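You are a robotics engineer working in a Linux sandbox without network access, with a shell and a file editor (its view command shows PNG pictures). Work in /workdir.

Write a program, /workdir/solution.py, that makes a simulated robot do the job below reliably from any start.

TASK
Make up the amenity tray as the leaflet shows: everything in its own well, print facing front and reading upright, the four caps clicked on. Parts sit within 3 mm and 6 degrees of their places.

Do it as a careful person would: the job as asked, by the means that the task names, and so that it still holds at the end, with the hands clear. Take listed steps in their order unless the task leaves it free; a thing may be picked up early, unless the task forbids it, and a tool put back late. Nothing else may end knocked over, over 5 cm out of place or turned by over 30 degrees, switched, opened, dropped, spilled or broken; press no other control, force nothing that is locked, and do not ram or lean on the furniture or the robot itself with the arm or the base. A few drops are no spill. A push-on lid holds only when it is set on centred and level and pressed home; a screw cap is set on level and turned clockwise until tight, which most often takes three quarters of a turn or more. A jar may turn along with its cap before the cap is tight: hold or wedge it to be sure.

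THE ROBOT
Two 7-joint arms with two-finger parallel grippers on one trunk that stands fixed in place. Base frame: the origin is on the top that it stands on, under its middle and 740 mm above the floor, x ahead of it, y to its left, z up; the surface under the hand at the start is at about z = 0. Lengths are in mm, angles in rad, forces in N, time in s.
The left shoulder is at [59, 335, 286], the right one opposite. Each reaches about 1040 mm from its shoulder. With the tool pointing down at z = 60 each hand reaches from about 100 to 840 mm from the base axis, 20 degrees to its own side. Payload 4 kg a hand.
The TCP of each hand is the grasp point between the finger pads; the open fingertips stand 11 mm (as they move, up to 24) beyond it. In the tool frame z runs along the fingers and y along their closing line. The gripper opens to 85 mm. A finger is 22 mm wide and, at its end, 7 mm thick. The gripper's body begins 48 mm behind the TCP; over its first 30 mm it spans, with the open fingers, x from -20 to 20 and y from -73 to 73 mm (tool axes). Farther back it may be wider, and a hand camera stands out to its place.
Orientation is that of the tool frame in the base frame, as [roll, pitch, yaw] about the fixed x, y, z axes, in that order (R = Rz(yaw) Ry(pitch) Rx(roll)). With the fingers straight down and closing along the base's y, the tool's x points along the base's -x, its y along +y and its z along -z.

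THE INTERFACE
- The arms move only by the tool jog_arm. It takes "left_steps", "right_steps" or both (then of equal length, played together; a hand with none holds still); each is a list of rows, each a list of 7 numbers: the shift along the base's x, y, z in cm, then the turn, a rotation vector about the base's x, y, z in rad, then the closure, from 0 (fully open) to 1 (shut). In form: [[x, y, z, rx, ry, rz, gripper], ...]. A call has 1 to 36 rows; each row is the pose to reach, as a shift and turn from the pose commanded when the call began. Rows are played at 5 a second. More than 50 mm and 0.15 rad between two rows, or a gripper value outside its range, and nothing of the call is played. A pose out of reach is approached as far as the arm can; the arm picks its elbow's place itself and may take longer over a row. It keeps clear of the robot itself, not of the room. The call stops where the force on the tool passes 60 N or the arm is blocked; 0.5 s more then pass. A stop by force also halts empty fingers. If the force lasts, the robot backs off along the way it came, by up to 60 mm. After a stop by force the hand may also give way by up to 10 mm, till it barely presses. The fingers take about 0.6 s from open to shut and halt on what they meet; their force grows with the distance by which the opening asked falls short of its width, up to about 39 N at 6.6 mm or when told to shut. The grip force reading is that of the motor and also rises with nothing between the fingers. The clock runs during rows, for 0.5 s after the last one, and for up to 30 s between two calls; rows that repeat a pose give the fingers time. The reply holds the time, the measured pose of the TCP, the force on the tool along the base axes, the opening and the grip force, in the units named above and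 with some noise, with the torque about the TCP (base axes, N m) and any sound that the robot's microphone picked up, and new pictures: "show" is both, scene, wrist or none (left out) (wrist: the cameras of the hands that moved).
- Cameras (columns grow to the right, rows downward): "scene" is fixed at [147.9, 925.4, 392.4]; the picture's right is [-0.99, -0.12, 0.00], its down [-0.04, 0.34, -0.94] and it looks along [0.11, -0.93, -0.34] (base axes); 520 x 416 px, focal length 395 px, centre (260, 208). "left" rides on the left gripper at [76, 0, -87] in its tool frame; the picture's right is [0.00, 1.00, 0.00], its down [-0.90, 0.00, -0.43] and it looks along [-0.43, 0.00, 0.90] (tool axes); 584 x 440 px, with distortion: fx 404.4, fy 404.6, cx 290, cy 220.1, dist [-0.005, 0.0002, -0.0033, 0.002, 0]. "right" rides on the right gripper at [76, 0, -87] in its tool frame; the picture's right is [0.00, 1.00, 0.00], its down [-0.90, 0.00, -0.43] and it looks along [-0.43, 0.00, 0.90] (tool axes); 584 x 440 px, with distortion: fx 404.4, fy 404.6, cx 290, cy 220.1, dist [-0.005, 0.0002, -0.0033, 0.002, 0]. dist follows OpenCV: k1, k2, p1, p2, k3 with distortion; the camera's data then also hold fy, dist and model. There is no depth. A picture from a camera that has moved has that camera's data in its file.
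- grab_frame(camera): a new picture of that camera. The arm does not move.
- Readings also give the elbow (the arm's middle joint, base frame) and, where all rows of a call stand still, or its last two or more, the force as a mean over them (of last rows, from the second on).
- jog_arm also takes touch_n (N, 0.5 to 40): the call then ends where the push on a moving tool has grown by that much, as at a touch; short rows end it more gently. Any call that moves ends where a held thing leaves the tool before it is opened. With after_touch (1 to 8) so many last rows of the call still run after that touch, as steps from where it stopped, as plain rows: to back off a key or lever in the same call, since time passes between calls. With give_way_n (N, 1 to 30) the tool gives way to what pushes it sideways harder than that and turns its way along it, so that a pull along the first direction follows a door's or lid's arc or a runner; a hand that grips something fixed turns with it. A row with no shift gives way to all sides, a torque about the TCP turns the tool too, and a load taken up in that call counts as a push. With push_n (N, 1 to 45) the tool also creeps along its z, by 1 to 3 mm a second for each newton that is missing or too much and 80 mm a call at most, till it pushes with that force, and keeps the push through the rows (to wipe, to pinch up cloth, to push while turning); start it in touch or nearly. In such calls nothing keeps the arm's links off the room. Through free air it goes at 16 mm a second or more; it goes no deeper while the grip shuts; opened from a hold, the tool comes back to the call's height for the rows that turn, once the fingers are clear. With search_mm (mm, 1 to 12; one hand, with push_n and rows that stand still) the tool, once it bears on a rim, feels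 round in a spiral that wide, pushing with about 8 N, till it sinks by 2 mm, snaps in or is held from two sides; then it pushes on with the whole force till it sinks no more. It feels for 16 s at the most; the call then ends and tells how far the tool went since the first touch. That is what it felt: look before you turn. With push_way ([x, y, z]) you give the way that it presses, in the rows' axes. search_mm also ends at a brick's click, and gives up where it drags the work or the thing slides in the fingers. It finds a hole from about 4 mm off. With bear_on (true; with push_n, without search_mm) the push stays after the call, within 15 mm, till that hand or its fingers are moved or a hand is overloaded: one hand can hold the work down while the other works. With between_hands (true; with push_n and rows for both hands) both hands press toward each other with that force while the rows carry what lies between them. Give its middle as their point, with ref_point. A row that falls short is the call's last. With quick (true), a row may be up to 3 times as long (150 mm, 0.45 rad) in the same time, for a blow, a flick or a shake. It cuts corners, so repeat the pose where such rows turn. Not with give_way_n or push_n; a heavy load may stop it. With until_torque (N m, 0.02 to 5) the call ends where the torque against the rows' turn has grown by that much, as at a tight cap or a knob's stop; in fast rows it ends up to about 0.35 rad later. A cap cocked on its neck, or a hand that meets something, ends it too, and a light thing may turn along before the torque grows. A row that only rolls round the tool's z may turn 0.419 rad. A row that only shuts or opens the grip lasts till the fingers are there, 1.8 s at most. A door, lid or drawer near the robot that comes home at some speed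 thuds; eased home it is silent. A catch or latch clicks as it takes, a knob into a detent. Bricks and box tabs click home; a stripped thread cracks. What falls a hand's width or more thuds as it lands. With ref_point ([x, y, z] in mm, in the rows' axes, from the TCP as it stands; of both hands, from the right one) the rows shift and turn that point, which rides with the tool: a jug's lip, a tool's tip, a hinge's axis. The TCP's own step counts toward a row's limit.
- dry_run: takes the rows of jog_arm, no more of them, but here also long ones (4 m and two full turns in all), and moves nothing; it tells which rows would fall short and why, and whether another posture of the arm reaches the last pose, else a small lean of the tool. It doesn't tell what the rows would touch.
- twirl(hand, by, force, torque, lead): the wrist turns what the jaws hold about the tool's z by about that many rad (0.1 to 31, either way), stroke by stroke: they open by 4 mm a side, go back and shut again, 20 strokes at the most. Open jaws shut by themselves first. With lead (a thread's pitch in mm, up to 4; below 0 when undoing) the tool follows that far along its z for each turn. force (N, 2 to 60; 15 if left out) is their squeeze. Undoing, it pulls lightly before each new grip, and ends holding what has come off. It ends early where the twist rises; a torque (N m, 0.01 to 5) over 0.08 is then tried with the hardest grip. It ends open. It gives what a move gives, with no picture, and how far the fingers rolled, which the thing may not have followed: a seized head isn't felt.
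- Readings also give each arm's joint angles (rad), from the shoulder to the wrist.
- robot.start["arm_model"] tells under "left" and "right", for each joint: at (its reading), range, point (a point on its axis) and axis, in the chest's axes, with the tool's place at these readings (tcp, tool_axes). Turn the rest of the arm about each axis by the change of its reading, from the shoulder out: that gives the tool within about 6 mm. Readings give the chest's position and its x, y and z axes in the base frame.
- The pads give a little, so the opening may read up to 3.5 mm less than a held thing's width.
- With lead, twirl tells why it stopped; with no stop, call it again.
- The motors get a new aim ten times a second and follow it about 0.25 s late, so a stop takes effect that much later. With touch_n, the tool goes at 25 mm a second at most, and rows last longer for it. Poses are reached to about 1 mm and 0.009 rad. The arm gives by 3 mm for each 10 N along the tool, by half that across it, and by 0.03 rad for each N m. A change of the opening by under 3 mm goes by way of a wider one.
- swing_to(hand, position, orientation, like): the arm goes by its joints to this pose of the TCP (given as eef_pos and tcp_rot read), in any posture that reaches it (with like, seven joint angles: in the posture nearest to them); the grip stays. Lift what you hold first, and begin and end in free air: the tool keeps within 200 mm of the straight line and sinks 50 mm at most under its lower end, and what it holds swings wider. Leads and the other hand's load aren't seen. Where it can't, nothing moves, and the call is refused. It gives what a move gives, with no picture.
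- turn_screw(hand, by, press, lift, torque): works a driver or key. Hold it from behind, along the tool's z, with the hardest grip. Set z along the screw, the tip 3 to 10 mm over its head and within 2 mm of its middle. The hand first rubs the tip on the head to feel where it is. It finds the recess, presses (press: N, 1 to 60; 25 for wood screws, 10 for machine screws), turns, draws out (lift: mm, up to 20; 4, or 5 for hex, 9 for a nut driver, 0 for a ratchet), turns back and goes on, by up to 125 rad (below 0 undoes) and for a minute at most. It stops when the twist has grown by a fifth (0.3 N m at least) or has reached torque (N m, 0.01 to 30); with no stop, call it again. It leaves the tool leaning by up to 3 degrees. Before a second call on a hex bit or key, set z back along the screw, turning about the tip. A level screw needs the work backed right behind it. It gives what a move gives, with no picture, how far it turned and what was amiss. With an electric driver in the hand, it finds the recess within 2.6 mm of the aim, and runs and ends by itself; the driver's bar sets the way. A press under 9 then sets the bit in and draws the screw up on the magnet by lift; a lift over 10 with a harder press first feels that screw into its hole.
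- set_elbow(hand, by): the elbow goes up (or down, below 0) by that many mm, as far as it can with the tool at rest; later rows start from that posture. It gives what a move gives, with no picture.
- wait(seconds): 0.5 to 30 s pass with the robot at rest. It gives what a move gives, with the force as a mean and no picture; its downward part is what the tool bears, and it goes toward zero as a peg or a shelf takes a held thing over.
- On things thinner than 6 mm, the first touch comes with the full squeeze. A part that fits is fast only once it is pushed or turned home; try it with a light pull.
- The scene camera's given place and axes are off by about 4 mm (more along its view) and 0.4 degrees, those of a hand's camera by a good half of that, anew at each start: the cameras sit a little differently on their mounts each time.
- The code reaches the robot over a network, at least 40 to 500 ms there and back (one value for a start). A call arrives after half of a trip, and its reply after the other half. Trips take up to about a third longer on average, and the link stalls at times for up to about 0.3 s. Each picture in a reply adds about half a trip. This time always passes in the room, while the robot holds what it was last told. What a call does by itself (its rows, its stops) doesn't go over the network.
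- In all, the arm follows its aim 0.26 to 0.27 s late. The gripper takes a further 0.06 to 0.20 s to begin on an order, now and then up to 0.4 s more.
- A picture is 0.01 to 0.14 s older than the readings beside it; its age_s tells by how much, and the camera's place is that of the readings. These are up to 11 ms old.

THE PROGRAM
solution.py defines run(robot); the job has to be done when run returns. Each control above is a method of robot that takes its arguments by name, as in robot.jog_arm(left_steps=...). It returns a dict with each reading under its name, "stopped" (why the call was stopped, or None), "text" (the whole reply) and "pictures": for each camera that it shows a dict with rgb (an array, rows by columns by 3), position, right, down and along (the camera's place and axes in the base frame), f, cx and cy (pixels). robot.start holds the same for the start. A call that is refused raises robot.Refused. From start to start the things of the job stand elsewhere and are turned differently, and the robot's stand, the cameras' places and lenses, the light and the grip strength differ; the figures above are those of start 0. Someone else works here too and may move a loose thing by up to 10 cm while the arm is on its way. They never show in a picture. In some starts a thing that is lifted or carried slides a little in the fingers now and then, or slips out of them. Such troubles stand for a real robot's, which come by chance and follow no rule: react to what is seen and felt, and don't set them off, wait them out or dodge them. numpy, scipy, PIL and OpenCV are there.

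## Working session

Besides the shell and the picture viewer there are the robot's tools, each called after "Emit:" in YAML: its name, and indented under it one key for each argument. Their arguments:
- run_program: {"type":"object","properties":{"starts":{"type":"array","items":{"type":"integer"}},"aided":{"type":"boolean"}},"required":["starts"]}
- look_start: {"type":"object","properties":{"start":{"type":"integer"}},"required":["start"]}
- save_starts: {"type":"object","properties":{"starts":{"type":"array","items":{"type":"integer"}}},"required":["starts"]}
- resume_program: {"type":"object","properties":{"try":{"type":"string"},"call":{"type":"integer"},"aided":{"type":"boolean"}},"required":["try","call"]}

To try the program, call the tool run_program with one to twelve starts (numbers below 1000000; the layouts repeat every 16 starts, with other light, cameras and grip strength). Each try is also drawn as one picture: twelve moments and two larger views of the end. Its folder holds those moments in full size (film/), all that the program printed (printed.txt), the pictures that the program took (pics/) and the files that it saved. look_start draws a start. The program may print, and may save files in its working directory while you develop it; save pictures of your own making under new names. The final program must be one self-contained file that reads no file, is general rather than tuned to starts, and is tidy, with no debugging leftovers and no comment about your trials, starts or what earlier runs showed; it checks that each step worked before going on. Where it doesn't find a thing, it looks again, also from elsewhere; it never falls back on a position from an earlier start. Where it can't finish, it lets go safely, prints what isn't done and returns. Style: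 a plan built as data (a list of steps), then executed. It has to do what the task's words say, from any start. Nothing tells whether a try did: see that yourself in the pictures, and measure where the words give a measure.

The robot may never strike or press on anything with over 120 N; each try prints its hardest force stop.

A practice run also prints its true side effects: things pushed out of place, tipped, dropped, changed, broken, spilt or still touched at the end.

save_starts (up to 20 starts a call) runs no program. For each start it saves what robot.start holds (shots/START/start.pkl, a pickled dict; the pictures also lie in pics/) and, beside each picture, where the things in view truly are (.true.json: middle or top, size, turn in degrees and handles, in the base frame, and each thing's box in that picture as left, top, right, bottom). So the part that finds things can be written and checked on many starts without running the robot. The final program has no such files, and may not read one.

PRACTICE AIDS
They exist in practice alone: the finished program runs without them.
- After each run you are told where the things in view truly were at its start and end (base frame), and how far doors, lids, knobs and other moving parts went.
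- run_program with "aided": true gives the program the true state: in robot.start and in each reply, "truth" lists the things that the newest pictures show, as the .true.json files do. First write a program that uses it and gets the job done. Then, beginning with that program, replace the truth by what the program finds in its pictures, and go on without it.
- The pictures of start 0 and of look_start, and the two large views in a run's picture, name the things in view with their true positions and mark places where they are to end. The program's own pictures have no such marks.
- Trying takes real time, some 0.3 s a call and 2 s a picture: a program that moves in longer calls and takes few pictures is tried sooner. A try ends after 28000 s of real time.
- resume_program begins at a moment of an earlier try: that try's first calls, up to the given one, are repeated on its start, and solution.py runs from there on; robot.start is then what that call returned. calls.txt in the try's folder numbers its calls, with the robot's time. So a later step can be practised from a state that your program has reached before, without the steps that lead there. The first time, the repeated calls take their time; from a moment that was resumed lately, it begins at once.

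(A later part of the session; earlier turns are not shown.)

```bash
cd /workdir && cat src/e_stray.py src/f_arm.py src/g_plan.py
```

```text
# ------------------------------------------------------------------ finding what has fallen

class Evidence:
    """What a picture tells of a lost part: 1 where it has the part's colour, -1 where not, 0 where it can't tell."""

    def __init__(self, view, part, room):
        ground = view.on_level(np.dstack(np.meshgrid(*(np.arange(1.5, size, 4) for size in view.size))), 0.0)

        def not_behind(solids):
            free = in_sight(view.eye, ground, [solid.swollen(3) for solid in solids]) & room.on_table(ground, 3)
            return cv2.resize(free.astype(np.float32), tuple(view.size)) * view.open_field

        whitish = part.colour in ("white", "cream")
        unlike = [other for other in room.parts
                  if other.colour != part.colour and not (whitish and (other.kind is BOTTLE or other.colour == "white"))]
        own = view.colour("glass" if part.kind is GLASS else part.colour) * not_behind(room.obstacles(part, *unlike))
        own, telling = cv2.morphologyEx(own, cv2.MORPH_OPEN, np.ones((3, 3))), not_behind(room.obstacles(part))
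        if part.kind.lettering:
            near, pale = cv2.dilate(own, np.ones((int(32 * view.focal[0] / view.eye[2]),) * 2)), view.colour("pale")
            own, telling = np.maximum(own, near * pale * telling), telling * (1 - pale)
        self.view, self.own = view, cv2.morphologyEx(own, cv2.MORPH_CLOSE, np.ones((5, 5)))
        self.votes = self.own - (1 - self.own) * telling

    def spots(self, part):
        """Where patches of the colour lie that are large enough to be the part."""
        _, _, stats, centres = cv2.connectedComponentsWithStats((self.own > 0.5).astype(np.uint8))
        places = self.view.on_level(centres[1:], 18.0)
        areas = stats[1:, cv2.CC_STAT_AREA] * (length(places - self.view.eye) / self.view.focal[0]) ** 2
        return list(places[areas > 0.25 * np.prod(np.sort(part.kind.shape.size)[1:])])


def tumbled_guesses(evidence, part, spot, ground):
    """Poses near a spot, in any attitude, at which the part covers its colour in all the pictures; and how well."""
    shape, chance = part.kind.shape, np.random.default_rng(0)
    points, normals = shape.skin[0] - shape.middle, shape.skin[1]

    def fittest(poses, blur):
        """The best of each row of poses (of the part's middle), and their marks."""
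        placed = carry(poses, points)
        gap = np.min([solid.distance(placed[..., ::2, :]) for solid in ground], (0, -1))
        marks = np.minimum(0.05 * gap, -0.002 * gap)
        for each in evidence:
            facing = np.abs((unit(each.view.eye - poses[..., None, :3, 3]) @ poses[..., :3, :3])[..., 0, :] @ normals.T)
            votes = sample(cv2.GaussianBlur(each.votes, (0, 0), blur), each.view.project(placed))
            marks += np.mean(votes * facing, -1) * 2 / len(evidence)
        return poses[np.arange(len(poses)), marks.argmax(1)], marks.max(1)

    def stirred(poses, count, step, flat):
        """Rows of poses round each one, the first unchanged; flat ones only slide."""
        steps = chance.normal(size=(len(poses), count, 6)) * step * np.linspace(0, 1.5, count)[:, None]
        steps[..., 3:] = steps[..., 3:] / shape.levers @ np.swapaxes(poses[:, :3, :3], 1, 2)
        steps[..., 2:5] *= not flat
        rows = np.repeat(poses[:, None], count, 1)
        rows[..., :3, :3] = Rotation.from_rotvec(steps[..., 3:].reshape(-1, 3)).as_matrix().reshape(-1, count, 3, 3) @ rows[..., :3, :3]
        rows[..., :3, 3] += steps[..., :3]
        return rows

    def refined(poses, flat):
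        poses, marks = fittest(stirred(np.array(poses), 200, np.repeat([10, shape.levers.max()], 3), flat), 4)
        for step in np.geomspace(7, 0.4, 14):
            poses, marks = fittest(stirred(poses, 25 if flat else 60, step, flat), 0.7 + 0.5 * step)
        return list(zip(marks + 0.1 * flat, poses))

    resting = [shift(*spot[:2], level) @ rest @ shift(*shape.middle) for _, rest in part.kind.rests for level in LEVELS]
    found = refined(resting, flat=True) + refined(shift(*spot) @ QUARTER_TURNS, flat=False)
    found += refined(max(found, key=lambda pair: pair[0])[1] @ QUARTER_TURNS, flat=False)
    return [(mark, pose @ shift(*-shape.middle)) for mark, pose in sorted(found, key=lambda pair: -pair[0])]


def find_tumbled(views, part, spot, room):
    """The pose in which a part lies near a spot, or None if the pictures don't show it there."""
    shape, solids = part.kind.shape, room.obstacles(part)

    def fitted(pose, slack):
        spread = slack * np.r_[1, 1, 1, (1, 1, not shape.round) / shape.levers]
        pose, support = fit_part(views, part, pose, pose @ shift(*shape.middle), spread, solids)
        return support + 0.05 * (lean_of(at_rest(part, pose) @ inverse(pose)) > 1e-6), pose

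    def span(pose):
        return carry(pose, shape.vertices) @ np.array(list(itertools.product((-1, 0, 1), repeat=3))).T

    fits, tried = [], []
    guesses = tumbled_guesses([Evidence(view, part, room) for view in views], part, spot, room.ground)
    if part.pose is not None and length(part.middle - spot) < 20:
        guesses.insert(0, (0.4, part.pose))
    for mark, guess in guesses:
        if mark > 0.25 and len(tried) < 8 and all(np.abs(span(guess).max(0) - old).max() > 3 for old in tried):
            tried.append(span(guess).max(0))
            support, pose = fitted(guess, 1.5)
            fits.append((support + 0.4 * mark, mark, pose))
    if not fits:
        return None
    _, mark, pose = max(fits, key=lambda fit: fit[0])
    flips = {tuple(np.abs(flip[:3, :3] @ shape.size).round()): flip for flip in shape.flips if not shape.round}
    support, pose = max((fitted(at_rest(part, pose @ flip), 0.7) for flip in [np.eye(4), *flips.values()]), key=lambda pair: pair[0])
    if part.kind.hollow:
        upended = pose @ shift(*shape.middle) @ turn(X * np.pi) @ shift(*-shape.middle)
        pose = max((pose, upended), key=lambda twin: hollow_mark(views, part, twin, solids) + 0.1 * twin[2, 2])
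    return at_rest(part, pose) if support > max(part.kind.sure[0] - 0.1, 0.72 - 0.3 * mark) else None


def hollow_mark(views, part, pose, solids):
    """Above zero if the pictures show the edge of the part's hollow where this pose has it, below if they don't."""
    *rings, facing, step = part.kind.hollow
    spots, mark = carry(pose, np.array(rings)), 0.0
    for view in views:
        seen = view.sees(spots, solids).all(0)
        if seen.mean() > 0.7 and (not facing or facing * unit(view.eye - spots.mean((0, 1))) @ pose[:3, 2] > 0.25):
            lighter, darker = np.log(sample(view.rgb, view.project(spots[:, seen])) + 10)
            mark += np.mean(np.clip((lighter - darker) / step - 0.3, 0, 1)) - 0.2
    return mark


def at_rest(part, pose):
    """The pose laid flat if it nearly lies flat, and a round part's turned so that its x is level."""
    shape = part.kind.shape
    up = pose[2, :3]
    nearest = np.round(0.51 * up / np.abs(up).max())
    if shape.round and not nearest[2]:
        nearest = unit(up * (1, 1, 0))
    if length(np.cross(nearest, up)) < min(0.078, (5 if shape.foot(pose) < 3 else 1.5) / shape.levers.max()):
        pose = pose @ shift(*shape.middle) @ turn(np.cross(nearest, up)) @ shift(*-shape.middle)
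    level = min(LEVELS, key=lambda level: abs(level - shape.foot(pose)))
    if abs(level - shape.foot(pose)) < 2 or shape.foot(pose) < 0:
        pose = shift(z=level - shape.foot(pose)) @ pose
    return pose @ turn(Z * np.arctan2(-pose[2, 0], pose[2, 1])) if shape.round else pose


# ------------------------------------------------------------------ the arms

UPPER_ARM, FOREARM, WRIST_TO_TCP = 421.0, 314.0, 309.5
SHOULDERS = {"left": np.array([60.0, 330.0, 286.0]), "right": np.array([60.0, -330.0, 286.0])}
REST_JOINTS = [-0.8, 0.2, 0.0, 1.6, 0.0, 1.3, 2.0]
ROBOT_BODY = [
    *(cylinder(52, 0, 180, x, y) for x, y, _ in SHOULDERS.values()),
    *(cylinder(72, 180, 345, x, y) for x, y, _ in SHOULDERS.values()),
    cylinder(56, 0, 100),
    Solid(shift(-10, 0, 113), (103, 38, 20)),
    cylinder(26, 0, 900).moved(shift(z=110) @ turn(Y * -0.22)),
]


class Arm:
    """One arm: what it can reach, what it reads, and its moves along lists of poses."""

    def __init__(self, robot, side):
        self.robot, self.side = robot, side
        self.shoulder = SHOULDERS[side]
        self.outward = np.sign(self.shoulder[1])
        self.reply = robot.start
        self.aim = self.pose
        self.opening = FULL_OPENING
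        self.lens_fix = np.eye(4)
        self.colour_cast = np.zeros(2)
        self.heard = ""
        self.rest = standing(330, self.outward * 600, self.outward * 1.9, 330) @ DOWN

    def read(self, name):
        return self.reply[f"{self.side}_{name}"]

    @property
    def pose(self):
        return make_pose(Rotation.from_euler("xyz", self.read("tcp_rot")).as_matrix(), self.read("eef_pos"))

    def posture(self, poses):
        """With the elbow up: the wrist's distance from the shoulder, its bend and its roll."""
        along = poses[..., :3, 2]
        span = poses[..., :3, 3] - along * WRIST_TO_TCP - self.shoulder
        reach, way = length(span), unit(span)
        cosine = np.clip((UPPER_ARM ** 2 + reach ** 2 - FOREARM ** 2) / (2 * UPPER_ARM * reach), -1, 1)[..., None]
        elbow = UPPER_ARM * (way * cosine + unit(Z - way * way[..., 2:]) * np.sqrt(1 - cosine ** 2))
        forearm = unit(span - elbow)
        local = np.einsum("...i,...ij->...j", forearm, poses[..., :3, :3])
        roll = self.outward * np.arctan2(-local[..., 1], local[..., 0])
        return reach, np.arccos(np.clip(local[..., 2], -1, 1)), roll

    def reaches(self, poses):
        reach, bend, _ = self.posture(poses)
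        return (reach > 252) & (reach < 720) & (bend > 0.25) & (bend < 1.95)

    def rows(self, poses):
        closure = round(1 - self.opening / FULL_OPENING, 3)
        rows, last = [], np.zeros(3)
        for pose in poses:
            vector = turn_vector(pose @ inverse(self.aim))
            last = min((vector + unit(vector) * 2 * np.pi * k for k in (0, -1, 1)), key=lambda v: length(v - last))
            rows.append([*np.round((pose - self.aim)[:3, 3] / 10, 2).tolist(), *np.round(last, 4).tolist(), closure])
        return rows

    def could_follow(self, poses, onward=()):
        sparse = [*poses[::-max(3, len(poses) // 30 + 1)][::-1], *onward]
        try:
            return "fall short" not in self.robot.dry_run(**{f"{self.side}_steps": self.rows(sparse)})["text"]
        except self.robot.Refused:
            return False

    def follow(self, poses, **options):
        """Play one row for each pose; the options hold for the last call. Gives why it stopped, or None."""
        poses = list(poses)
        while poses:
            rows = self.rows(poses[:36])
            count = next((i for i, row in enumerate(rows) if length(np.array(row[3:6])) > 3.0), len(rows))
            aim, poses = poses[count - 1], poses[count:]
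            try:
                self.reply = self.robot.jog_arm(**{f"{self.side}_steps": rows[:count]}, **({} if poses else options))
            except self.robot.Refused as refusal:
                raise Trouble(str(refusal)) from refusal
            self.heard += str(self.reply.get("heard") or "")
            miss = max(length((self.pose - aim)[:3, 3]), 100 * angle_between(self.pose, aim))
            self.aim = self.pose if miss > 3 or self.reply["stopped"] else aim
            if miss > 8 or self.reply["stopped"]:
                return self.reply["stopped"] or "the arm fell short"
        return None

    def line(self, goal, step=40.0, **options):
        """Move straight to a pose near by."""
        vector, way = turn_vector(goal @ inverse(self.aim)), (goal - self.aim)[:3, 3]
        count = int(max(length(way) / step, length(vector) / 0.13)) + 1
        return self.follow([make_pose((turn(vector * t) @ self.aim)[:3, :3], self.aim[:3, 3] + way * t)
                            for t in np.arange(1, count + 1) / count], **options)

    def settle(self, goal, points, within):
        """Correct the aim till the readings put these points (tool frame) straight over their places at the goal.

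        Every move ends a little off its aim, and a tiny one is ignored; so the hand bobs till one ends well.
        """
        for count in range(16):
            misses = carry(goal, points) - carry(self.pose, points)
            twist = turn_vector(goal @ inverse(self.pose))
            if length(misses.mean(0)) > 9 or length(twist) > 0.09:
                raise Trouble("the hand did not get where it should be")
            if max(*length(misses * (1, 1, 0.2)), 45 * length(twist)) < within + 0.04 * count:
                return
            pivot, gain = carry(self.aim, points.mean(0)), max(0.8 / (count + 1), 0.25)
            aim = shift(*(pivot + gain * misses.mean(0))) @ turn(gain * twist) @ shift(*-pivot) @ self.aim
            self.follow([shift(z=2) @ aim, aim])

    def sink(self, depth, push, **options):
        """Creep down, which keeps the place across, by about so much or till the tool pushes with this force."""
        self.follow([self.aim] * min(int(depth / (0.37 * push)) + 2, 36), push_n=push, push_way=[0, 0, -1], **options)
        self.aim = self.pose

    def grip(self, opening):
        self.opening = float(np.clip(opening, 0.0, FULL_OPENING))
        self.follow([self.aim] * 2)

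    @property
    def grips_something(self):
        return self.read("width") > self.opening + 1.2

    @property
    def twist(self):
        """How far the upper arm has wound up about its own axis."""
        return abs(self.read("joint angles")[2])

    def unwind(self):
        """Swing to the rest pose, in the posture that leaves the joints most room."""
        with suppress(self.robot.Refused):
            self.reply = self.robot.swing_to(
                hand=self.side, position=self.rest[:3, 3].tolist(), like=REST_JOINTS,
                orientation=Rotation.from_matrix(self.rest[:3, :3]).as_euler("xyz").tolist())
            self.aim = self.pose

    def route(self, stops, winding=0, swung=False, step=46):
        """Poses through the stops, straight or swung round the shoulder, with so many extra full turns."""
        def numbers(pose):
            offset, yaw = pose[:3, 3] - self.shoulder, yaw_of(pose @ DOWN)
            bearing = np.arctan2(offset[1], offset[0]) if swung else 0.0
            lean = turn_vector(turn(Z * -bearing) @ pose @ DOWN @ turn(Z * (bearing - yaw)))
            return np.r_[carry(turn(Z * -bearing), offset), lean, bearing, yaw]

        def pose_at(n):
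            return shift(*self.shoulder) @ turn(Z * n[6]) @ nudge(n[:6]) @ turn(Z * (n[7] - n[6])) @ DOWN

        knots, poses = [numbers(stop) for stop in stops], [stops[0]]
        for a, b in zip(knots, knots[1:]):
            d = b - a
            d[7] = wrap(d[7]) + winding * 2 * np.pi
            far = length(d[:3]) + abs(d[6]) * max(a[0], b[0])
            angle = abs(d[7]) + length(d[3:6]) + abs(d[6]) * max(length(a[3:6]), length(b[3:6]))
            count = int(np.ceil(max(far / step, angle / 0.14) - 1e-3))
            poses += [pose_at(a + d * (i + 1) / count) for i in range(count)]
        return np.array(poses)

    def roll_needed(self, poses):
        """The farthest that the last joint would have to go on this route."""
        roll = np.unwrap(self.posture(poses)[2])
        if np.allclose(poses[0], self.aim):
            roll += 2 * np.pi * np.round((self.read("joint angles")[6] - roll[0]) / (2 * np.pi))
        return max(abs(roll[-1]), np.max(np.abs(roll)) - 0.8)


# ------------------------------------------------------------------ planning moves

CRUISE = 108.0  # above everything that stands on the table or the tray
LANE, STANDOFF, LIFT, DRAG = 380.0, 75.0, 26.0, 40.0
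RELEASE_PLAY = 7
# How much wider than a part the fingers open, and how far off their middle it may be: with room, and in a tight spot.
PICK_STYLES = [(16, (0,)), (6, (0, 4, -4, 8, -8))]


def looking_at(point, heading, slant, distance, roll=0.0):
    """The tool's pose that has the point in the free middle of the hand's picture, seen so far off the vertical."""
    eye = shift(*point) @ turn(Z * heading) @ turn(Y * -slant) @ shift(z=distance) @ turn(Z * roll)
    return eye @ turn(Y * 0.36) @ DOWN @ shift(*-CAMERA)


@dataclass
class Hold:
    """A way to take a part to a target: the tool's pose in the part's frame at either end."""
    arm: Arm
    width: float
    opening: float
    first: np.ndarray
    last: np.ndarray  # differs from the first by a turn that the part's symmetry allows
    target: np.ndarray


def stance_cost(arm, tool, opening, solids, ground):
    """How awkward it is to come to this pose and to leave it again; infinite if it can't be done."""
    if tool[2, 2] > -0.24 or abs(tool[2, 1]) > 0.6:
        return np.inf
    sweep = np.array([tool @ shift(z=-back) for back in (0, 20, 45, STANDOFF)] + [shift(z=up) @ tool for up in (30, 100)])
    points, radii = hand_balls(min(opening, FULL_OPENING))
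    if not arm.reaches(sweep).all() or clearance(carry(tool, points), radii, ground) < 1.2:
        return np.inf
    gap = clearance(carry(sweep, points), radii, solids, 12.0)
    if gap < 1.2:
        return np.inf
    reach, bend, roll = arm.posture(tool)
    lean = lean_of(tool @ DOWN)
    return ((12 - gap) ** 2 / 12 + 4 * lean + 20 * max(lean - 0.8, 0) + 4 * max(abs(roll) - 2.6, 0)
            + 5 * max(0.5 - bend, 0) + max(reach - 620, 285 - reach, 0) / 15)


def drawn_up(kind, grasp, width, pose, ground, play):
    """The grasp, drawn up the part as far as keeps the fingertips clear of what the part lies on or in."""
    tips = np.vstack([points[radii == 0] for points, radii in map(hand_balls, (width, width + play))])
    lowest = carry(pose @ grasp, tips)[:, 2].min()
    up = pose[2, :3] - grasp[:3, 1] * (pose[2, :3] @ grasp[:3, 1])
    levels = (0 if kind is CARD else kind.shape.foot(pose), BLOCK_TOP, TRAY_TOP)
    tools = [shift(*up * max(level + 1.3 - lowest, 0) / max(up @ up, 0.1)) @ grasp for level in levels if level >= levels[0]]
    tool = next((tool for tool in tools if clearance(carry(pose @ tool, tips), 0, ground, 2.0) >= 1.2), tools[0])
    pinches = tool is tools[0] or clearance(carry(tool, PAD + (0, width / 2, fingertip(width))), 0, kind.solids) < 0.03
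    return tool if pinches else tools[0]


def choose_hold(arms, part, targets, play, offsets, solids, ground):
    """The least awkward hold that takes the part to one of the targets (pairs of cost and pose), or None."""
    kind = part.kind

    def easiest(arm, pose, grasp, opening, shunned=()):
        count = kind.turns if abs(pose[2, 2]) > 0.99 else 1
        twins = [turn(Z * 2 * np.pi * i / count) for i in range(count)]
        costs = [stance_cost(arm, pose @ twin @ grasp, opening, solids, ground) for twin in twins]
        costs = [cost + 0.1 * angle_between(pose @ twin @ grasp, arm.aim)
                 + sum(1 + 8 * np.exp(-(angle_between(twin @ grasp, hold.first) / 0.5) ** 2)
                       for hold in shunned if hold.arm is arm) if cost < np.inf else cost
                 for cost, twin in zip(costs, twins)]
        return min(costs), twins[np.argmin(costs)]

    def picks(pose, grasps, shunned=()):
        for (reluctance, width, grasp), offset in itertools.product(grasps, offsets):
            if (pose @ grasp)[2, 2] < 0 and abs((pose @ grasp)[2, 1]) < 0.6:
                grasp = drawn_up(kind, grasp @ shift(x=offset), width, pose, ground, play)
                for arm in arms:
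                    cost, twin = easiest(arm, pose, grasp, width + play, shunned)
                    yield reluctance + abs(offset) / 2 + cost + max(-arm.outward * pose[1, 3], 0) / 100, arm, width, grasp, twin

    best, lowest = None, np.inf
    ways = sorted(picks(part.pose, kind.grasps, part.failed_holds), key=lambda way: way[0])
    from_above = [grasp for grasp in kind.grasps if grasp[2][2, 2] < -0.6]
    for extra, target in targets:
        if extra < lowest and target[2, 2] < 0.5 and ways and ways[0][0] < np.inf:  # it has to be stood up from there
            extra += min([20, *(way[0] for way in picks(target, from_above))])
        for cost, arm, width, grasp, twin in ways:
            if cost + extra < lowest and (target @ grasp)[2, 2] < 0:
                grasp = drawn_up(kind, grasp, width, target, ground, RELEASE_PLAY)
                more, last_twin = easiest(arm, target, grasp, width + RELEASE_PLAY)
                if (cost + extra + more < lowest
                        and stance_cost(arm, part.pose @ twin @ grasp, width + play, solids, ground) < np.inf):
                    best = Hold(arm, width, min(width + play, FULL_OPENING), twin @ grasp, last_twin @ grasp, target)
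                    lowest = cost + extra + more
    return best


def clear_routes(arm, start, goal, solids, load=()):
    """Lists of poses that take the hand, and the edges of its load, clear of everything to the goal."""
    points, radii = hand_balls(round(max(arm.opening, arm.read("width"))))
    points, radii = np.vstack([points, *load]), np.r_[radii, np.zeros(len(load))]

    def is_clear(poses, ends, margin):
        needed = min(clearance(carry(poses[ends], points), radii, solids, 16.0) - 1, margin)
        return arm.reaches(poses[2:]).all() and clearance(carry(poses, points), radii, solids, 16.0) >= needed

    def exits(pose, level, margin):
        """Ways up to a level and, if need be, aside and on to the open lane down the middle of the table."""
        for share, aside in itertools.product((0, 0.5, 1), (0, 90, -90)):
            for back in (0, STANDOFF):
                drawn = pose @ shift(z=-back)
                up = shift(z=max(level - np.min(carry(drawn, points)[:, 2] - radii), 0)) @ drawn
                across = share * (LANE - carry(up, -120 * Z)[0])
                poses = arm.route([pose, drawn, up, shift(y=aside) @ up, shift(across, aside) @ up])
                if is_clear(poses, [0], margin):
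                    yield poses
                    break

    direct = arm.route([start, goal], step=20)
    if len(direct) < 6 and is_clear(direct, [0, -1], 12):
        yield direct
    for margin, level in itertools.product((12, 1.5), (CRUISE, CRUISE + 70, 290, 380)):
        pairs = itertools.product(exits(start, level, margin), exits(goal, level, margin))
        for (out, back), swung, winding in itertools.product(
                sorted(pairs, key=lambda pair: sum(map(len, pair))), (False, True), (0, -1, 1)):
            across = arm.route([out[-1], back[-1]], winding, swung)
            poses = np.concatenate([out, across[1:], back[::-1][1:]])
            if arm.roll_needed(poses) < 3.3 and is_clear(across, [0, -1], margin):
                yield poses
```

```bash
cd /workdir && cat src/h_room.py
```

```text
# ------------------------------------------------------------------ what is known of the room

class Room:
    """Where the tray, the parts and the fixtures are, as the pictures last showed them."""

    def __init__(self, parts):
        self.parts = parts
        self.tray = self.table = self.in_hand = None
        self.fixtures = ROBOT_BODY + [block(600, 2000, 275).moved(shift(x=880))]  # the leaflet is somewhere there
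        self.card_block = []
        self.tray_seen_by = {}

    def named(self, name):
        return next((part for part in self.parts if part.name == name), None)

    def goal(self, part):
        """Where the part is to end: in its well, or on the part that takes it."""
        under = self.named(part.rests_on)
        return self.tray @ part.place if under is None else under.pose @ inverse(under.place) @ part.place

    @property
    def ground(self):
        return [TABLE, TRAY.moved(self.tray), *self.card_block]

    def bodies(self, *but):
        return [solid for part in self.parts if part not in but for solid in part.solids]

    def obstacles(self, *but):
        return self.fixtures + self.card_block + self.bodies(*but)

    def solids(self, *but):
        return self.obstacles(*but) + ([] if self.tray is None else [TRAY.moved(self.tray)])

    def mates(self, part):
        """The parts that this one rests on or carries when the tray is made up."""
        return [other for other in self.parts if other.placed and (other.name == part.rests_on or other.rests_on == part.name)]

    def surroundings(self, part):
        """What a hand has to keep away from as it handles a part, and what its fingertips may come close to."""
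        mates = self.mates(part)
        return self.fixtures + self.bodies(part, *mates), self.ground + [s for mate in mates for s in mate.solids]

    def free_spots(self, part):
        """Places on the table with room round them, in easy reach of a hand that also reaches the part's goal."""
        spots = MAP_CELLS[::8, ::8].reshape(-1, 3)
        spots = spots[self.on_table(spots, 100) & (spots[:, 0] > 180)]
        strays = [cylinder(120, 0, 90, *other.last_place[:2]) for other in self.parts
                  if other.pose is None and other.last_place is not None]
        room = np.min([solid.distance(spots + 5 * Z) for solid in self.solids(part) + strays], 0)
        goal = carry(self.tray, part.place[:3, 3])
        strain = np.min([np.abs(length((spots - shoulder)[:, :2]) - 430) + 5 * max(length((goal - shoulder)[:2]) - 620, 0)
                         for shoulder in SHOULDERS.values()], 0)
        cost = strain + 0.4 * length(spots - part.middle) - 3 * np.minimum(room, 150)
        cost[room < part.kind.shape.size.max() / 2 + 30] = np.inf
        for _ in range(4):
            spot = spots[np.argmin(cost)]
            if cost.min() < np.inf:
                yield spot
            cost[length(spots - spot) < 200] = np.inf

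    def stages(self, part):
        """Where the part could be set down for a new hold, as pairs of cost and pose; upright is cheapest."""
        stages = [(14 + 30 * holds + 2 * number, standing(*spot[:2], yaw) @ rest)
                  for number, spot in enumerate(self.free_spots(part))
                  for holds, rest in part.kind.rests for yaw in np.radians(range(0, 360, 45))]
        stages = [(cost + sum(15 * (angle_between(pose, used) < 0.9) + 4 * (length((pose - used)[:3, 3]) < 100)
                              for used in part.stages_used), pose) for cost, pose in stages]
        return sorted(stages, key=lambda stage: stage[0])

    def on_table(self, places, margin):
        corners = self.table[:, 0]
        inward = unit(np.roll(corners, -1, 0) - corners)[:, ::-1] * (-1, 1)
        return np.min(places[..., :2] @ inward.T - np.sum(corners * inward, 1), -1) > margin

    def map_out(self, views):
        """Find the table, the wall behind it, the leaflet and the tray. Tells whether they were all seen."""
        tray, tray_mark = find_tray(views)
        leaflet, leaflet_mark = find_leaflet(views)
        if tray_mark < 0.45 or leaflet_mark < 0.35:
            return False
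        self.tray, self.table = tray, find_table(views)
        wall = block(200, 4000, 2000).moved(shift(x=self.table[..., 0].max() + 100))
        self.fixtures = [*ROBOT_BODY, wall, *(solid.moved(leaflet) for solid in LEAFLET_SOLIDS)]
        return True

    def sight_tray(self, views, guess=None, calibrate=False):
        """Measure the tray again. Gives the share of its edges that were found; an even one if too few are in view."""
        guess = self.tray if guess is None else guess
        if sum(view.sees(carry(guess, TRAY_EDGES[0]), self.obstacles(), 10).sum() for view in views) < 35:
            return 0.5
        tray, share = fit_tray(views, guess, self.obstacles(), calibrate)
        if share > 0.5:
            self.move_tray(tray)
            self.tray_seen_by[views[0].arm] = tray
        return share

    def move_tray(self, tray):
        for part in self.parts:
            if part.placed:
                part.pose = tray @ inverse(self.tray) @ part.pose
        self.tray = tray

    def hand_over(self, arm):
        """The arms' readings differ a little, so each one works with the tray as it last saw it itself."""
        tray = self.tray_seen_by.get(arm)
        if tray is not None and length((tray - self.tray)[:3, 3]) < 7:
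            self.move_tray(tray)

    def sight_parts(self, view):
        """Bring the loose parts up to date with a picture."""
        loose = [part for part in self.parts if not part.placed and part is not self.in_hand]
        for sort in dict.fromkeys((part.kind, part.colour) for part in loose):
            self.sight_twins(view, [part for part in loose if (part.kind, part.colour) == sort])

    def sight_twins(self, view, twins):
        """Look for parts that are alike, both where they were and standing anywhere on the table."""
        like, solids = twins[0], self.solids(*twins)
        found, gone = [], []
        for part in twins:
            part.in_view = False
            share = 0 if part.pose is None else share_in_view(view, part, part.pose, self.obstacles(*twins))
            if share > 0.55:
                pose, mark = sighting(view, part, part.pose, solids, 3.0, 0.5 * part.has_fallen)
                found.append((pose, mark + (0.5 if part.has_fallen else 0.15)))
                gone += [part] * int(share > 0.9 and mark < 0.4)
        rest = shift(z=CARD_FOOT if like.kind is CARD else 0)
        for guess in glass_guesses(view, 0.0) if like.kind is GLASS else patch_guesses(view, like, rest):
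            if (any(twin.pose is None or length(twin.middle - guess[:3, 3]) < 180 for twin in twins)
                    and SLAB.moved(self.tray).distance(guess[:3, 3] + Z) > 0
                    and self.has_room(like, guess, solids, 8) and share_in_view(view, like, guess, solids) > 0.7):
                found.append(sighting(view, like, guess, solids))
        for pose, mark in sorted(found, key=lambda pair: -pair[1]):
            if mark >= 1 and twins and self.has_room(like, pose, self.obstacles(*twins, *self.mates(like)), 4):
                middle = carry(pose, like.kind.shape.middle)
                part = min(twins, key=lambda twin: 30 if twin.pose is None else length(twin.middle - middle))
                twins.remove(part)
                self.note(part, pose)
        for part in set(gone) & set(twins):
            part.pose = None

    def has_room(self, part, pose, solids, overlap):
        """Whether the part could be there: over the table, and not inside something else."""
        shape = part.kind.shape
        inner = carry(pose, shape.middle + 0.6 * (shape.points[::3] - shape.middle))
        return self.on_table(inner.mean(0), 0) and clearance(inner, 0, solids) > -overlap

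    def note(self, part, pose):
        """Keep a part's new pose; if it was moved, its print has to be read again."""
        if part.pose is not None:
            pose = turned_like(part, pose, part.pose)
        if part.pose is None or distance_between(part, pose, part.pose) > 10:
            part.oriented = part.inspected = False
        part.pose, part.in_view = pose, True
        part.last_place = part.middle
        if part.kind is CARD and abs(pose[2, 3] - CARD_FOOT) < 0.1 and not part.has_fallen:
            self.card_block = [CARD_BLOCK.moved(pose @ shift(z=-CARD_FOOT))]
```

```bash
cd /workdir && cat src/i_job.py
```

```text
# ------------------------------------------------------------------ the job

# Where the left hand looks to see its half of the table (x, y, heading, slant); the right one mirrors it.
SURVEY = [(480, 130, 0.0, 0.2), (500, 520, 0.7, 0.2), (320, 440, 1.6, 0.1), (130, 600, 2.8, 0.25), (150, 140, 3.3, 0.3)]
# Looks at the tray that tell how the camera sits on the hand: heading, place along the tray, distance.
CALIBRATION = [(3.9, 0, 340), (3.0, -60, 240), (1.6, 60, 240), (0.6, -60, 330)]
HEADINGS = (0.0, 2.1, -2.1)
PATIENCE = 16  # attempts at one step


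class Job:
    """Carries out the plan, step by step, with one arm at work and the other one parked."""

    def __init__(self, robot, plan):
        self.plan, self.room = plan, Room(plan)
        self.arms = [Arm(robot, side) for side in SHOULDERS]
        self.view = None
        self.held = None  # the pose of the part in the hand, in the tool frame

    # -------------------------------------------------------------- moving

    def routes(self, arm, start, goal, part=None):
        load = () if part is None else carry(self.held, part.kind.shape.points[::5])
        return clear_routes(arm, start, goal, [TABLE, *self.room.solids(part)], load)

    def has_route(self, arm, start, goal, part=None):
        return next(self.routes(arm, start, goal, part), None) is not None

    def travel(self, arm, goal, look=False, onward=()):
        """Take a hand to a pose by a clear route, such that it can go on from there to the onward poses."""
        def route():
            routes = itertools.islice(self.routes(arm, arm.aim, goal, self.room.in_hand), 0, 15, 3)
            return next((list(poses) for poses in routes if arm.could_follow(poses, onward)), None)

        poses = arm is self.arm and (goal is arm.rest or arm.twist < 2.0) and route()
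        if not poses and goal is not arm.rest:
            self.park()
            self.arm = arm
            self.room.hand_over(arm)
            poses = route()
        if not poses:
            raise NoWay(f"the {arm.side} hand has no clear way")
        stopped = arm.follow([*poses, goal, goal], show="wrist") if look else arm.follow(poses)
        if stopped:
            raise Trouble(stopped)
        if look:
            self.view = View(arm)
        return self.view

    def park(self):
        arm = self.arm
        try:
            self.travel(arm, arm.rest)
        except NoWay:
            arm.line(shift(z=max(arm.rest[2, 3] - arm.aim[2, 3], 0)) @ arm.aim)
        if arm.twist > 0.8 or length((arm.aim - arm.rest)[:3, 3]) > 20:
            arm.unwind()

    # -------------------------------------------------------------- looking

    def picture(self, rows=1):
        self.arm.follow([self.arm.aim] * rows, show="wrist")
        self.view = View(self.arm)
        return self.view

    def look_from(self, point, stances, suits):
        """Look at a point from the first of these tool poses that is free and whose eye suits."""
        solids = [TABLE, *self.room.solids()]
        points, radii = hand_balls(FULL_OPENING)
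        ways = ((arm, pose) for pose in stances for arm in sorted(self.arms, key=lambda arm: arm is not self.arm)
                if arm.outward * point[1] > -250 and arm.reaches(pose) and suits(carry(pose, CAMERA))
                and clearance(carry(pose, points), radii, solids) > 20 and self.has_route(arm, arm.rest, pose))
        for arm, pose in itertools.islice(ways, 6):
            with suppress(NoWay):
                self.room.sight_parts(self.travel(arm, pose, look=True))
                return True
        return False

    def look_at(self, point, heading, distance):
        """Look at a point from above and a little from one side, if a hand can."""
        stances = (looking_at(point, heading + aside, slant, distance + more, roll)
                   for slant, more, aside, roll in itertools.product(
                       (0.45, 0.25, 0.05), (0, 90), (0, 0.5, -0.5), (0, 1.5, -1.5, np.pi)))
        return self.look_from(point, stances, lambda eye: in_sight(eye, point[None], self.room.fixtures).all())

    def can_read(self, part, eye):
        spots = carry(part.pose, part.kind.lettering.spots[::6, ::6])
        return faces_eye(part, part.pose, eye) and in_sight(eye, spots, self.room.solids(part)).mean() > 0.65

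    def look_at_print(self, part, off_front=0.0):
        face = part.pose @ part.kind.lettering.face
        front = np.arctan2(face[1, 1] - 3 * face[1, 2], face[0, 1] - 3 * face[0, 2]) + off_front
        stances = (looking_at(face[:3, 3], front + aside, slant, distance, roll)
                   for aside, roll, slant, distance in itertools.product(
                       (0, 0.35, -0.35, 0.8, -0.8, 2.2, -2.2), (0, 1.2, -1.2, np.pi), (0.7, 0.55, 0.42), (250, 310, 380)))
        return self.look_from(part.middle, stances, lambda eye: self.can_read(part, eye))

    def survey_views(self, distance=510):
        for arm, (x, y, heading, slant) in itertools.product(self.arms, SURVEY):
            with suppress(Trouble):
                yield self.travel(arm, looking_at((x, y * arm.outward, 0), heading * arm.outward, slant, distance), look=True)

    def survey(self):
        """Look over the whole table, calibrate both cameras on the tray, and find the parts."""
        for self.arm in self.arms:
            self.arm.line(shift(z=max(370 - self.arm.aim[2, 3], 0)) @ self.arm.aim)
            self.park()
        for distance in (510, 560, 470):
            views = list(self.survey_views(distance))
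            for arm in self.arms:
                arm.colour_cast = colour_cast([view for view in views if view.arm is arm])
            if self.room.map_out(views) and all(self.calibrate(arm) for arm in self.arms[::-1]):
                for view in views:
                    self.room.sight_parts(view)
                return
        raise Trouble("the tray and the leaflet were not both found")

    def calibrate(self, arm):
        views = []
        for heading, along, distance in CALIBRATION:
            point = carry(self.room.tray, np.array([along * arm.outward, 0, TRAY_TOP]))
            stances = (looking_at(point + Y * arm.outward * nearer, heading * arm.outward, 0.36, distance)
                       for nearer in range(0, 200, 40))
            with suppress(Trouble, StopIteration):
                views.append(self.travel(arm, next(filter(arm.reaches, stances)), look=True))
        return len(views) > 1 and self.room.sight_tray(views, calibrate=True) > 0.6

    def search(self, part):
        """Look for a part from above where it was last seen, then all over the table; it may have fallen over."""
        room, tried, last = self.room, [], part.last_place
        near_by = (self.view for heading in HEADINGS if last is not None and self.look_at(last, heading, 400))
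        for view in itertools.chain(near_by, self.survey_views()):
            room.sight_parts(view)
            if part.in_view and not part.has_fallen:
                return
            spots = [] if last is None else sorted(Evidence(view, part, room).spots(part), key=lambda spot: length(spot - last))
            for spot in ([part.middle] if part.in_view else []) + spots[:3]:
                if all(length(spot - other) > 35 for other in tried):
                    tried.append(spot)
                    if self.inspect(part, spot):
                        return
        if not self.inspect(part, carry(room.goal(part), part.kind.shape.middle)):
            raise OutOfReach("it is nowhere to be seen")

    def inspect(self, part, spot):
        """Look at a spot from three sides. Tells whether the part is there, in whatever attitude."""
        views = [self.view for heading in HEADINGS if self.look_at(spot, heading, 290)]
        pose = find_tumbled(views, part, spot, self.room) if len(views) > 1 else None
        if pose is not None:
            part.has_fallen = part.inspected = part.in_view = True
            part.pose, part.oriented = pose, False
            part.last_place = part.middle
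        return pose is not None

    def read(self, part):
        """Find out which way the print faces, going round the part if need be."""
        doubts, hidden = lookalikes(part, (0, 120, 240, 60, 180, 300)), []
        for needed in np.linspace(0.42, 0.28, 9):
            if not doubts:
                break
            part.pose = turned_like(part, part.pose, doubts[0])
            doubts = [pose for pose in doubts if print_normal(part, pose) @ print_normal(part, part.pose) < 0.9]
            if not self.look_at_print(part):
                hidden.append(part.pose)
                continue
            if part.pose is None:
                raise Trouble("it is no longer where it was")
            pose, mark = read_print(self.view, part, self.room.solids(part))
            if mark > needed and faces_eye(part, pose, self.view.eye):
                part.pose, part.oriented = pose, True
                return
            if mark > 0.25:
                doubts.insert(0, pose)
        if hidden:
            part.pose = turned_like(part, part.pose, hidden[0])
            part.oriented = not part.kind.shape.round and lean_of(part.pose) < 0.8

    def search_tray(self):
        """Look at the tray from high up, and follow it if it has been moved."""
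        room = self.room
        if self.look_at(room.tray[:3, 3], 0.0, 480) and room.sight_tray([self.view]) < 0.65:
            room.sight_tray([self.view], find_tray([self.view])[0])

    # -------------------------------------------------------------- handling

    def plan_hold(self, part):
        """A hold that takes the part to its goal or, failing that, to where it can be taken anew."""
        room, goal = self.room, self.room.goal(part)
        direct = [(0, goal)] if part.oriented or not part.kind.lettering else []
        for style in PICK_STYLES if len(part.failed_holds) < 5 else ():
            hold = choose_hold(self.arms, part, direct + room.stages(part), *style, *room.surroundings(part))
            if hold:
                return hold, hold.target is goal
        part.failed_holds.clear()
        was_moved = self.drag(part)
        part.pose, part.has_fallen = None, True
        raise Trouble("it was drawn aside for a hold") if was_moved else OutOfReach("no hand can get at it")

    def drag(self, part):
        """Draw the part toward open ground, with the shut fingers pressed lightly on top of it, if a hand can."""
        solids, ground = self.room.surroundings(part)
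        skin, upward = carry(part.pose, part.kind.shape.skin[0]), part.kind.shape.skin[1] @ part.pose[2, :3]
        tops = sorted(skin[upward > upward.max() - 0.03], key=lambda top: top[2] + 0.15 * length(top - part.middle))

        def freedom(way):
            return sum(clearance(skin + way * t, 0, [solid], 30.0) for solid in solids + ground[1:] for t in (0.3, 0.6, 1))

        def cost(arm, tool, way):
            return sum(stance_cost(arm, shift(*way * t + 4 * Z) @ tool, 0, solids, ground) for t in (0, 1))

        tools = [turn(Z * yaw) @ turn(Y * lean) @ DOWN @ shift(z=-fingertip(0))
                 for yaw in np.radians(range(0, 360, 45)) for lean in (0, 0.35, -0.35)]
        ways = [way for way in DRAG * compass(12) if self.room.on_table(part.middle + way, 60)]
        for way, top in itertools.product(sorted(ways, key=freedom, reverse=True)[:4], tops[:24:4]):
            arm, tool = min(itertools.product(self.arms, shift(*top) @ tools), key=lambda pair: cost(*pair, way))
            if cost(arm, tool, way) < np.inf:
                self.travel(arm, tool @ shift(z=-STANDOFF), onward=[tool])
                arm.grip(0)
                arm.line(tool @ shift(z=5), touch_n=2)
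                arm.line(shift(*way) @ arm.aim, step=3, push_n=4, push_way=[0, 0, -1])
                part.last_place = part.middle + way
                return True
        return False

    def pick(self, part, hold):
        """Take hold of the part, once the pictures show that it is still there, and lift it."""
        room, arm, kind = self.room, hold.arm, part.kind
        planned, was_read, tool = part.pose, part.oriented, part.pose @ hold.first
        self.held = inverse(hold.last)
        if not (self.has_route(arm, arm.rest, tool @ shift(z=-STANDOFF))
                and self.has_route(arm, shift(z=LIFT) @ tool, shift(z=LIFT) @ hold.target @ hold.last, part)):
            raise NoWay(f"the {arm.side} hand would have no clear way with it")
        room.sight_parts(self.travel(arm, tool @ shift(z=-STANDOFF), look=True, onward=[tool]))
        if not part.in_view or distance_between(part, part.pose, planned) > 10 or part.oriented != was_read:
            raise Trouble("it is no longer where it was")
        tool = part.pose @ hold.first
        if stance_cost(arm, tool, hold.opening, *room.surroundings(part)) == np.inf:
            raise Trouble("something is in the way")
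        arm.opening = hold.opening
        arm.follow([tool @ shift(z=-STANDOFF)] * 2)
        if arm.line(tool, touch_n=5) and length((arm.pose - tool)[:3, 3]) > 3:
            raise Trouble("the fingers did not get to it")
        arm.settle(tool, Z[None] * fingertip(hold.width), 0.7)
        if fit_resting(self.picture(), part, part.pose, room.solids(part), 1.5)[1] < 0.3:
            raise Trouble("it is not between the fingers")
        pads = carry(tool, PAD + Z * fingertip(hold.width))
        if carry(part.pose, kind.shape.vertices)[:, 2].max() - pads[:, 2].min() < 2.5:  # little of it stands out
            arm.grip(hold.width + 5)
            arm.sink(4, 3, touch_n=2)
        off = inverse(arm.pose) @ tool
        arm.grip(hold.width - kind.squeeze)
        if not arm.grips_something or abs(arm.read("width") - hold.width + 0.5) > 3:
            raise Trouble(f"the fingers closed to {arm.read('width')} mm")
        self.held = nudge([off[0, 3], 0, off[2, 3], 0, turn_vector(off)[1], 0]) @ self.held
        room.in_hand = part
        stopped = arm.line(shift(z=LIFT) @ arm.aim, step=10)
        if stopped:
            raise Trouble(stopped)

    def measure_load(self, part):
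        """See how the part now sits in the fingers."""
        view = self.view
        across = view.tool[:3, 1]
        pinch = standing(0, 0, np.arctan2(-across[0], across[1]))
        pinch[:3, 3] = carry(view.tool, Z * (fingertip(view.opening) - part.kind.bite))
        pose, support = fit_part([view], part, view.tool @ self.held, pinch, (0.6, 0.4, 3, 0.003, 0.03, 0.004), [])
        self.held = inverse(view.tool) @ pose

    def set_down(self, part, stage=None):
        """Carry the part over its goal or a stage, lower it till it sits, and let go."""
        arm, room = self.arm, self.room

        def goal(up=0.0):
            return shift(z=up) @ (room.goal(part) if stage is None else stage) @ inverse(self.held)

        for tries in range(4):
            self.travel(arm, goal(LIFT), look=True, onward=[goal()])
            self.confirm_load()
            if stage is None or part.kind is not CARD:  # the hold itself tells best how to balance the card on its edge
                self.measure_load(part)
            part.pose = arm.pose @ self.held
            if stage is None and room.sight_tray([self.view]) < 0.3:
                raise Trouble("the tray is not where it was")
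            if self.lower(part, goal(), tries, click=part.kind is CAP and stage is None):
                part.pose = goal() @ self.held
                part.last_place = part.middle
                return self.let_go()
            height = (arm.aim - goal())[2, 3]
            arm.line(shift(z=LIFT - min(height, part.kind.sink)) @ arm.aim, step=10)
            if tries and height > part.kind.sink + 4:
                raise Trouble("it has slid in the fingers, or something is in its place")
        raise Trouble("it does not go in")

    def confirm_load(self):
        if not self.arm.grips_something:
            raise Trouble("it has left the fingers")

    def lower(self, part, goal, tries, click):
        """Go down to the first touch, feel for the way in if it bears on a rim, and click a cap on."""
        arm, depth = self.arm, part.kind.sink

        def height():
            return (arm.pose @ self.held - goal @ self.held)[2, 3]

        corners = carry(self.held, part.kind.shape.vertices)
        levels = carry(goal, corners)[:, 2]
        arm.heard = ""
        arm.line(shift(z=depth + 6) @ goal)
        arm.settle(shift(z=depth + 6) @ goal, corners[levels < levels.min() + 1], 0.45)
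        arm.sink(depth + 12, 6, touch_n=2.5)
        if levels.min() < 1:  # the table has no rims
            return True
        allowance = max((0.3 if tries < 2 else 0.7) * depth, height() - 0.8 * depth)  # it may have slid unseen
        if height() > 0.25 * depth:
            self.confirm_load()
            arm.sink(0, 3, search_mm=3 + tries)  # a harder push would tip the part in the fingers
            if part.kind is BOTTLE and height() < allowance:
                arm.line(arm.pose @ self.held @ turn(Z * yaw_of(goal @ inverse(arm.pose))) @ inverse(self.held))
        for push in (10, 15, 22, 32, 45):
            self.confirm_load()
            if click and height() < allowance + 2 and not self.has_clicked:
                arm.sink(2 * push, push)
        if click:
            arm.sink(2, 1)  # fingers that open under load would lever the cap off again
        return self.has_clicked if click and tries < 3 else height() < allowance

    @property
    def has_clicked(self):
        return self.arm.heard.rfind("snap") > self.arm.heard.rfind("pop")

    def let_go(self):
        """Open the fingers a little, draw them back, and look."""
        arm = self.arm
        arm.grip(arm.read("width") + RELEASE_PLAY)
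        self.room.in_hand = None
        arm.line(arm.aim @ shift(z=-STANDOFF), step=25)
        arm.opening = FULL_OPENING
        self.picture(rows=3)

    def check(self, part):
        """See that the part sits in its place, with its print to the front; where in doubt, look again."""
        room, twists, seen = self.room, [], None
        degrees_allowed = 4.8 if part.placed else 3.3
        part.placed = True
        for look in range(4):
            part.pose = room.goal(part)
            if look and not (part.kind.lettering and self.look_at_print(part, (0.0, 0.15, -0.15)[look - 1])):
                self.look_at(part.middle, 2.1 * look, 270)
            view, others = self.view, room.obstacles(part, *room.mates(part))
            legible = part.kind.lettering and self.can_read(part, view.eye)
            if share_in_view(view, part, part.pose, others) < 0.6 or part.kind.lettering and not (legible or look):
                continue
            room.sight_tray([view])
            goal = part.pose
            is_covered = part.kind is DISH and any(room.mates(part))
            part.pose, mark = sighting(view, part, goal, others if part.kind is CAP else room.solids(part), 1.0, is_covered)
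            if mark < 0.7 or length((part.pose - goal)[:3, 3]) > 3.3:
                continue
            if not legible:
                return
            pose, mark = read_print(view, part, room.solids(part))
            if mark > 0.3:
                twists.append(turn_vector(inverse(goal) @ pose))
                seen = part.pose = make_pose((goal @ turn(np.median(twists, 0)))[:3, :3], pose[:3, 3])
                if np.degrees(angle_between(seen, goal)) < degrees_allowed - 0.7 * (len(twists) == 1):
                    return
        part.placed = part.in_view = False
        part.pose, part.oriented = seen, seen is not None
        raise Trouble("it does not sit in its place" if seen is None else "its print is not to the front")

    def recover(self, part):
        """After a trouble, set down what is still held, and get the hand open and clear."""
        room, arm = self.room, self.arm
        if room.in_hand and arm.grips_something:
            part.pose = arm.pose @ self.held
            opening, surroundings = round(arm.read("width")) + RELEASE_PLAY, room.surroundings(part)
            stages = [(cost + stance_cost(arm, stage @ inverse(self.held), opening, *surroundings), stage)
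                      for cost, stage in room.stages(part)]
            for cost, stage in sorted(stages, key=lambda pair: pair[0])[:24:4]:
                with suppress(Trouble):
                    if cost < np.inf and room.in_hand and arm.grips_something:
                        self.set_down(part, stage)
                        self.search_tray()
        if room.in_hand:
            part.pose = arm.pose @ self.held
            if arm.grips_something:
                arm.line(shift(z=-part.kind.shape.foot(part.pose) - 4) @ arm.aim, step=12, touch_n=3)
            part.last_place, part.pose, part.has_fallen = part.middle * (1, 1, 0) + 15 * Z, None, True
        if self.arm.opening < FULL_OPENING:
            self.let_go()

    # -------------------------------------------------------------- the plan

    def attempt(self, part):
        """Find the part and bring it to its place, or at least to where it is easier to take."""
        if part.pose is None or part.failed_holds and not part.in_view or part.has_fallen and not part.inspected:
            self.search(part)
        if part.kind.lettering and not part.oriented and not (part.kind.shape.round and lean_of(part.pose) > 0.3):
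            self.read(part)
        hold, to_goal = self.plan_hold(part)
        part.failed_holds.append(hold)
        self.pick(part, hold)
        self.set_down(part, None if to_goal else hold.target)
        part.failed_holds.clear()
        if "pop" in self.arm.heard and part.kind is CAP and not self.has_clicked:
            raise Trouble("it has popped off again")
        if to_goal:
            self.check(part)
        else:
            part.inspected = not part.kind.hollow
            part.stages_used.append(hold.target)
            self.room.sight_parts(self.view)

    def do(self, part):
        """One step of the plan, tried till its check holds; a step that is done already is only checked."""
        patience = PATIENCE
        while patience > 0:
            patience -= 1
            try:
                self.check(part) if part.placed else self.attempt(part)
            except Trouble as trouble:
                print(f"{part.name}: {trouble}")
                patience -= 5 * isinstance(trouble, OutOfReach)
                part.inspected = False
                self.recover(part)
            if part.placed:
                return

    def run(self):
        """Go through the plan twice: to do each step, and to see that it still holds."""
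        self.survey()
        for part in self.plan * 2:
            if part.rests_on == "tray" or self.room.named(part.rests_on).placed:
                self.do(part)
        self.park()


def run(robot):
    plan = make_plan()
    try:
        Job(robot, plan).run()
    except Trouble as trouble:
        print(f"Stopped: {trouble}")
    undone = [part.name for part in plan if not part.placed]
    print(f"Not done: {', '.join(undone)}." if undone else "The tray is made up.")
```

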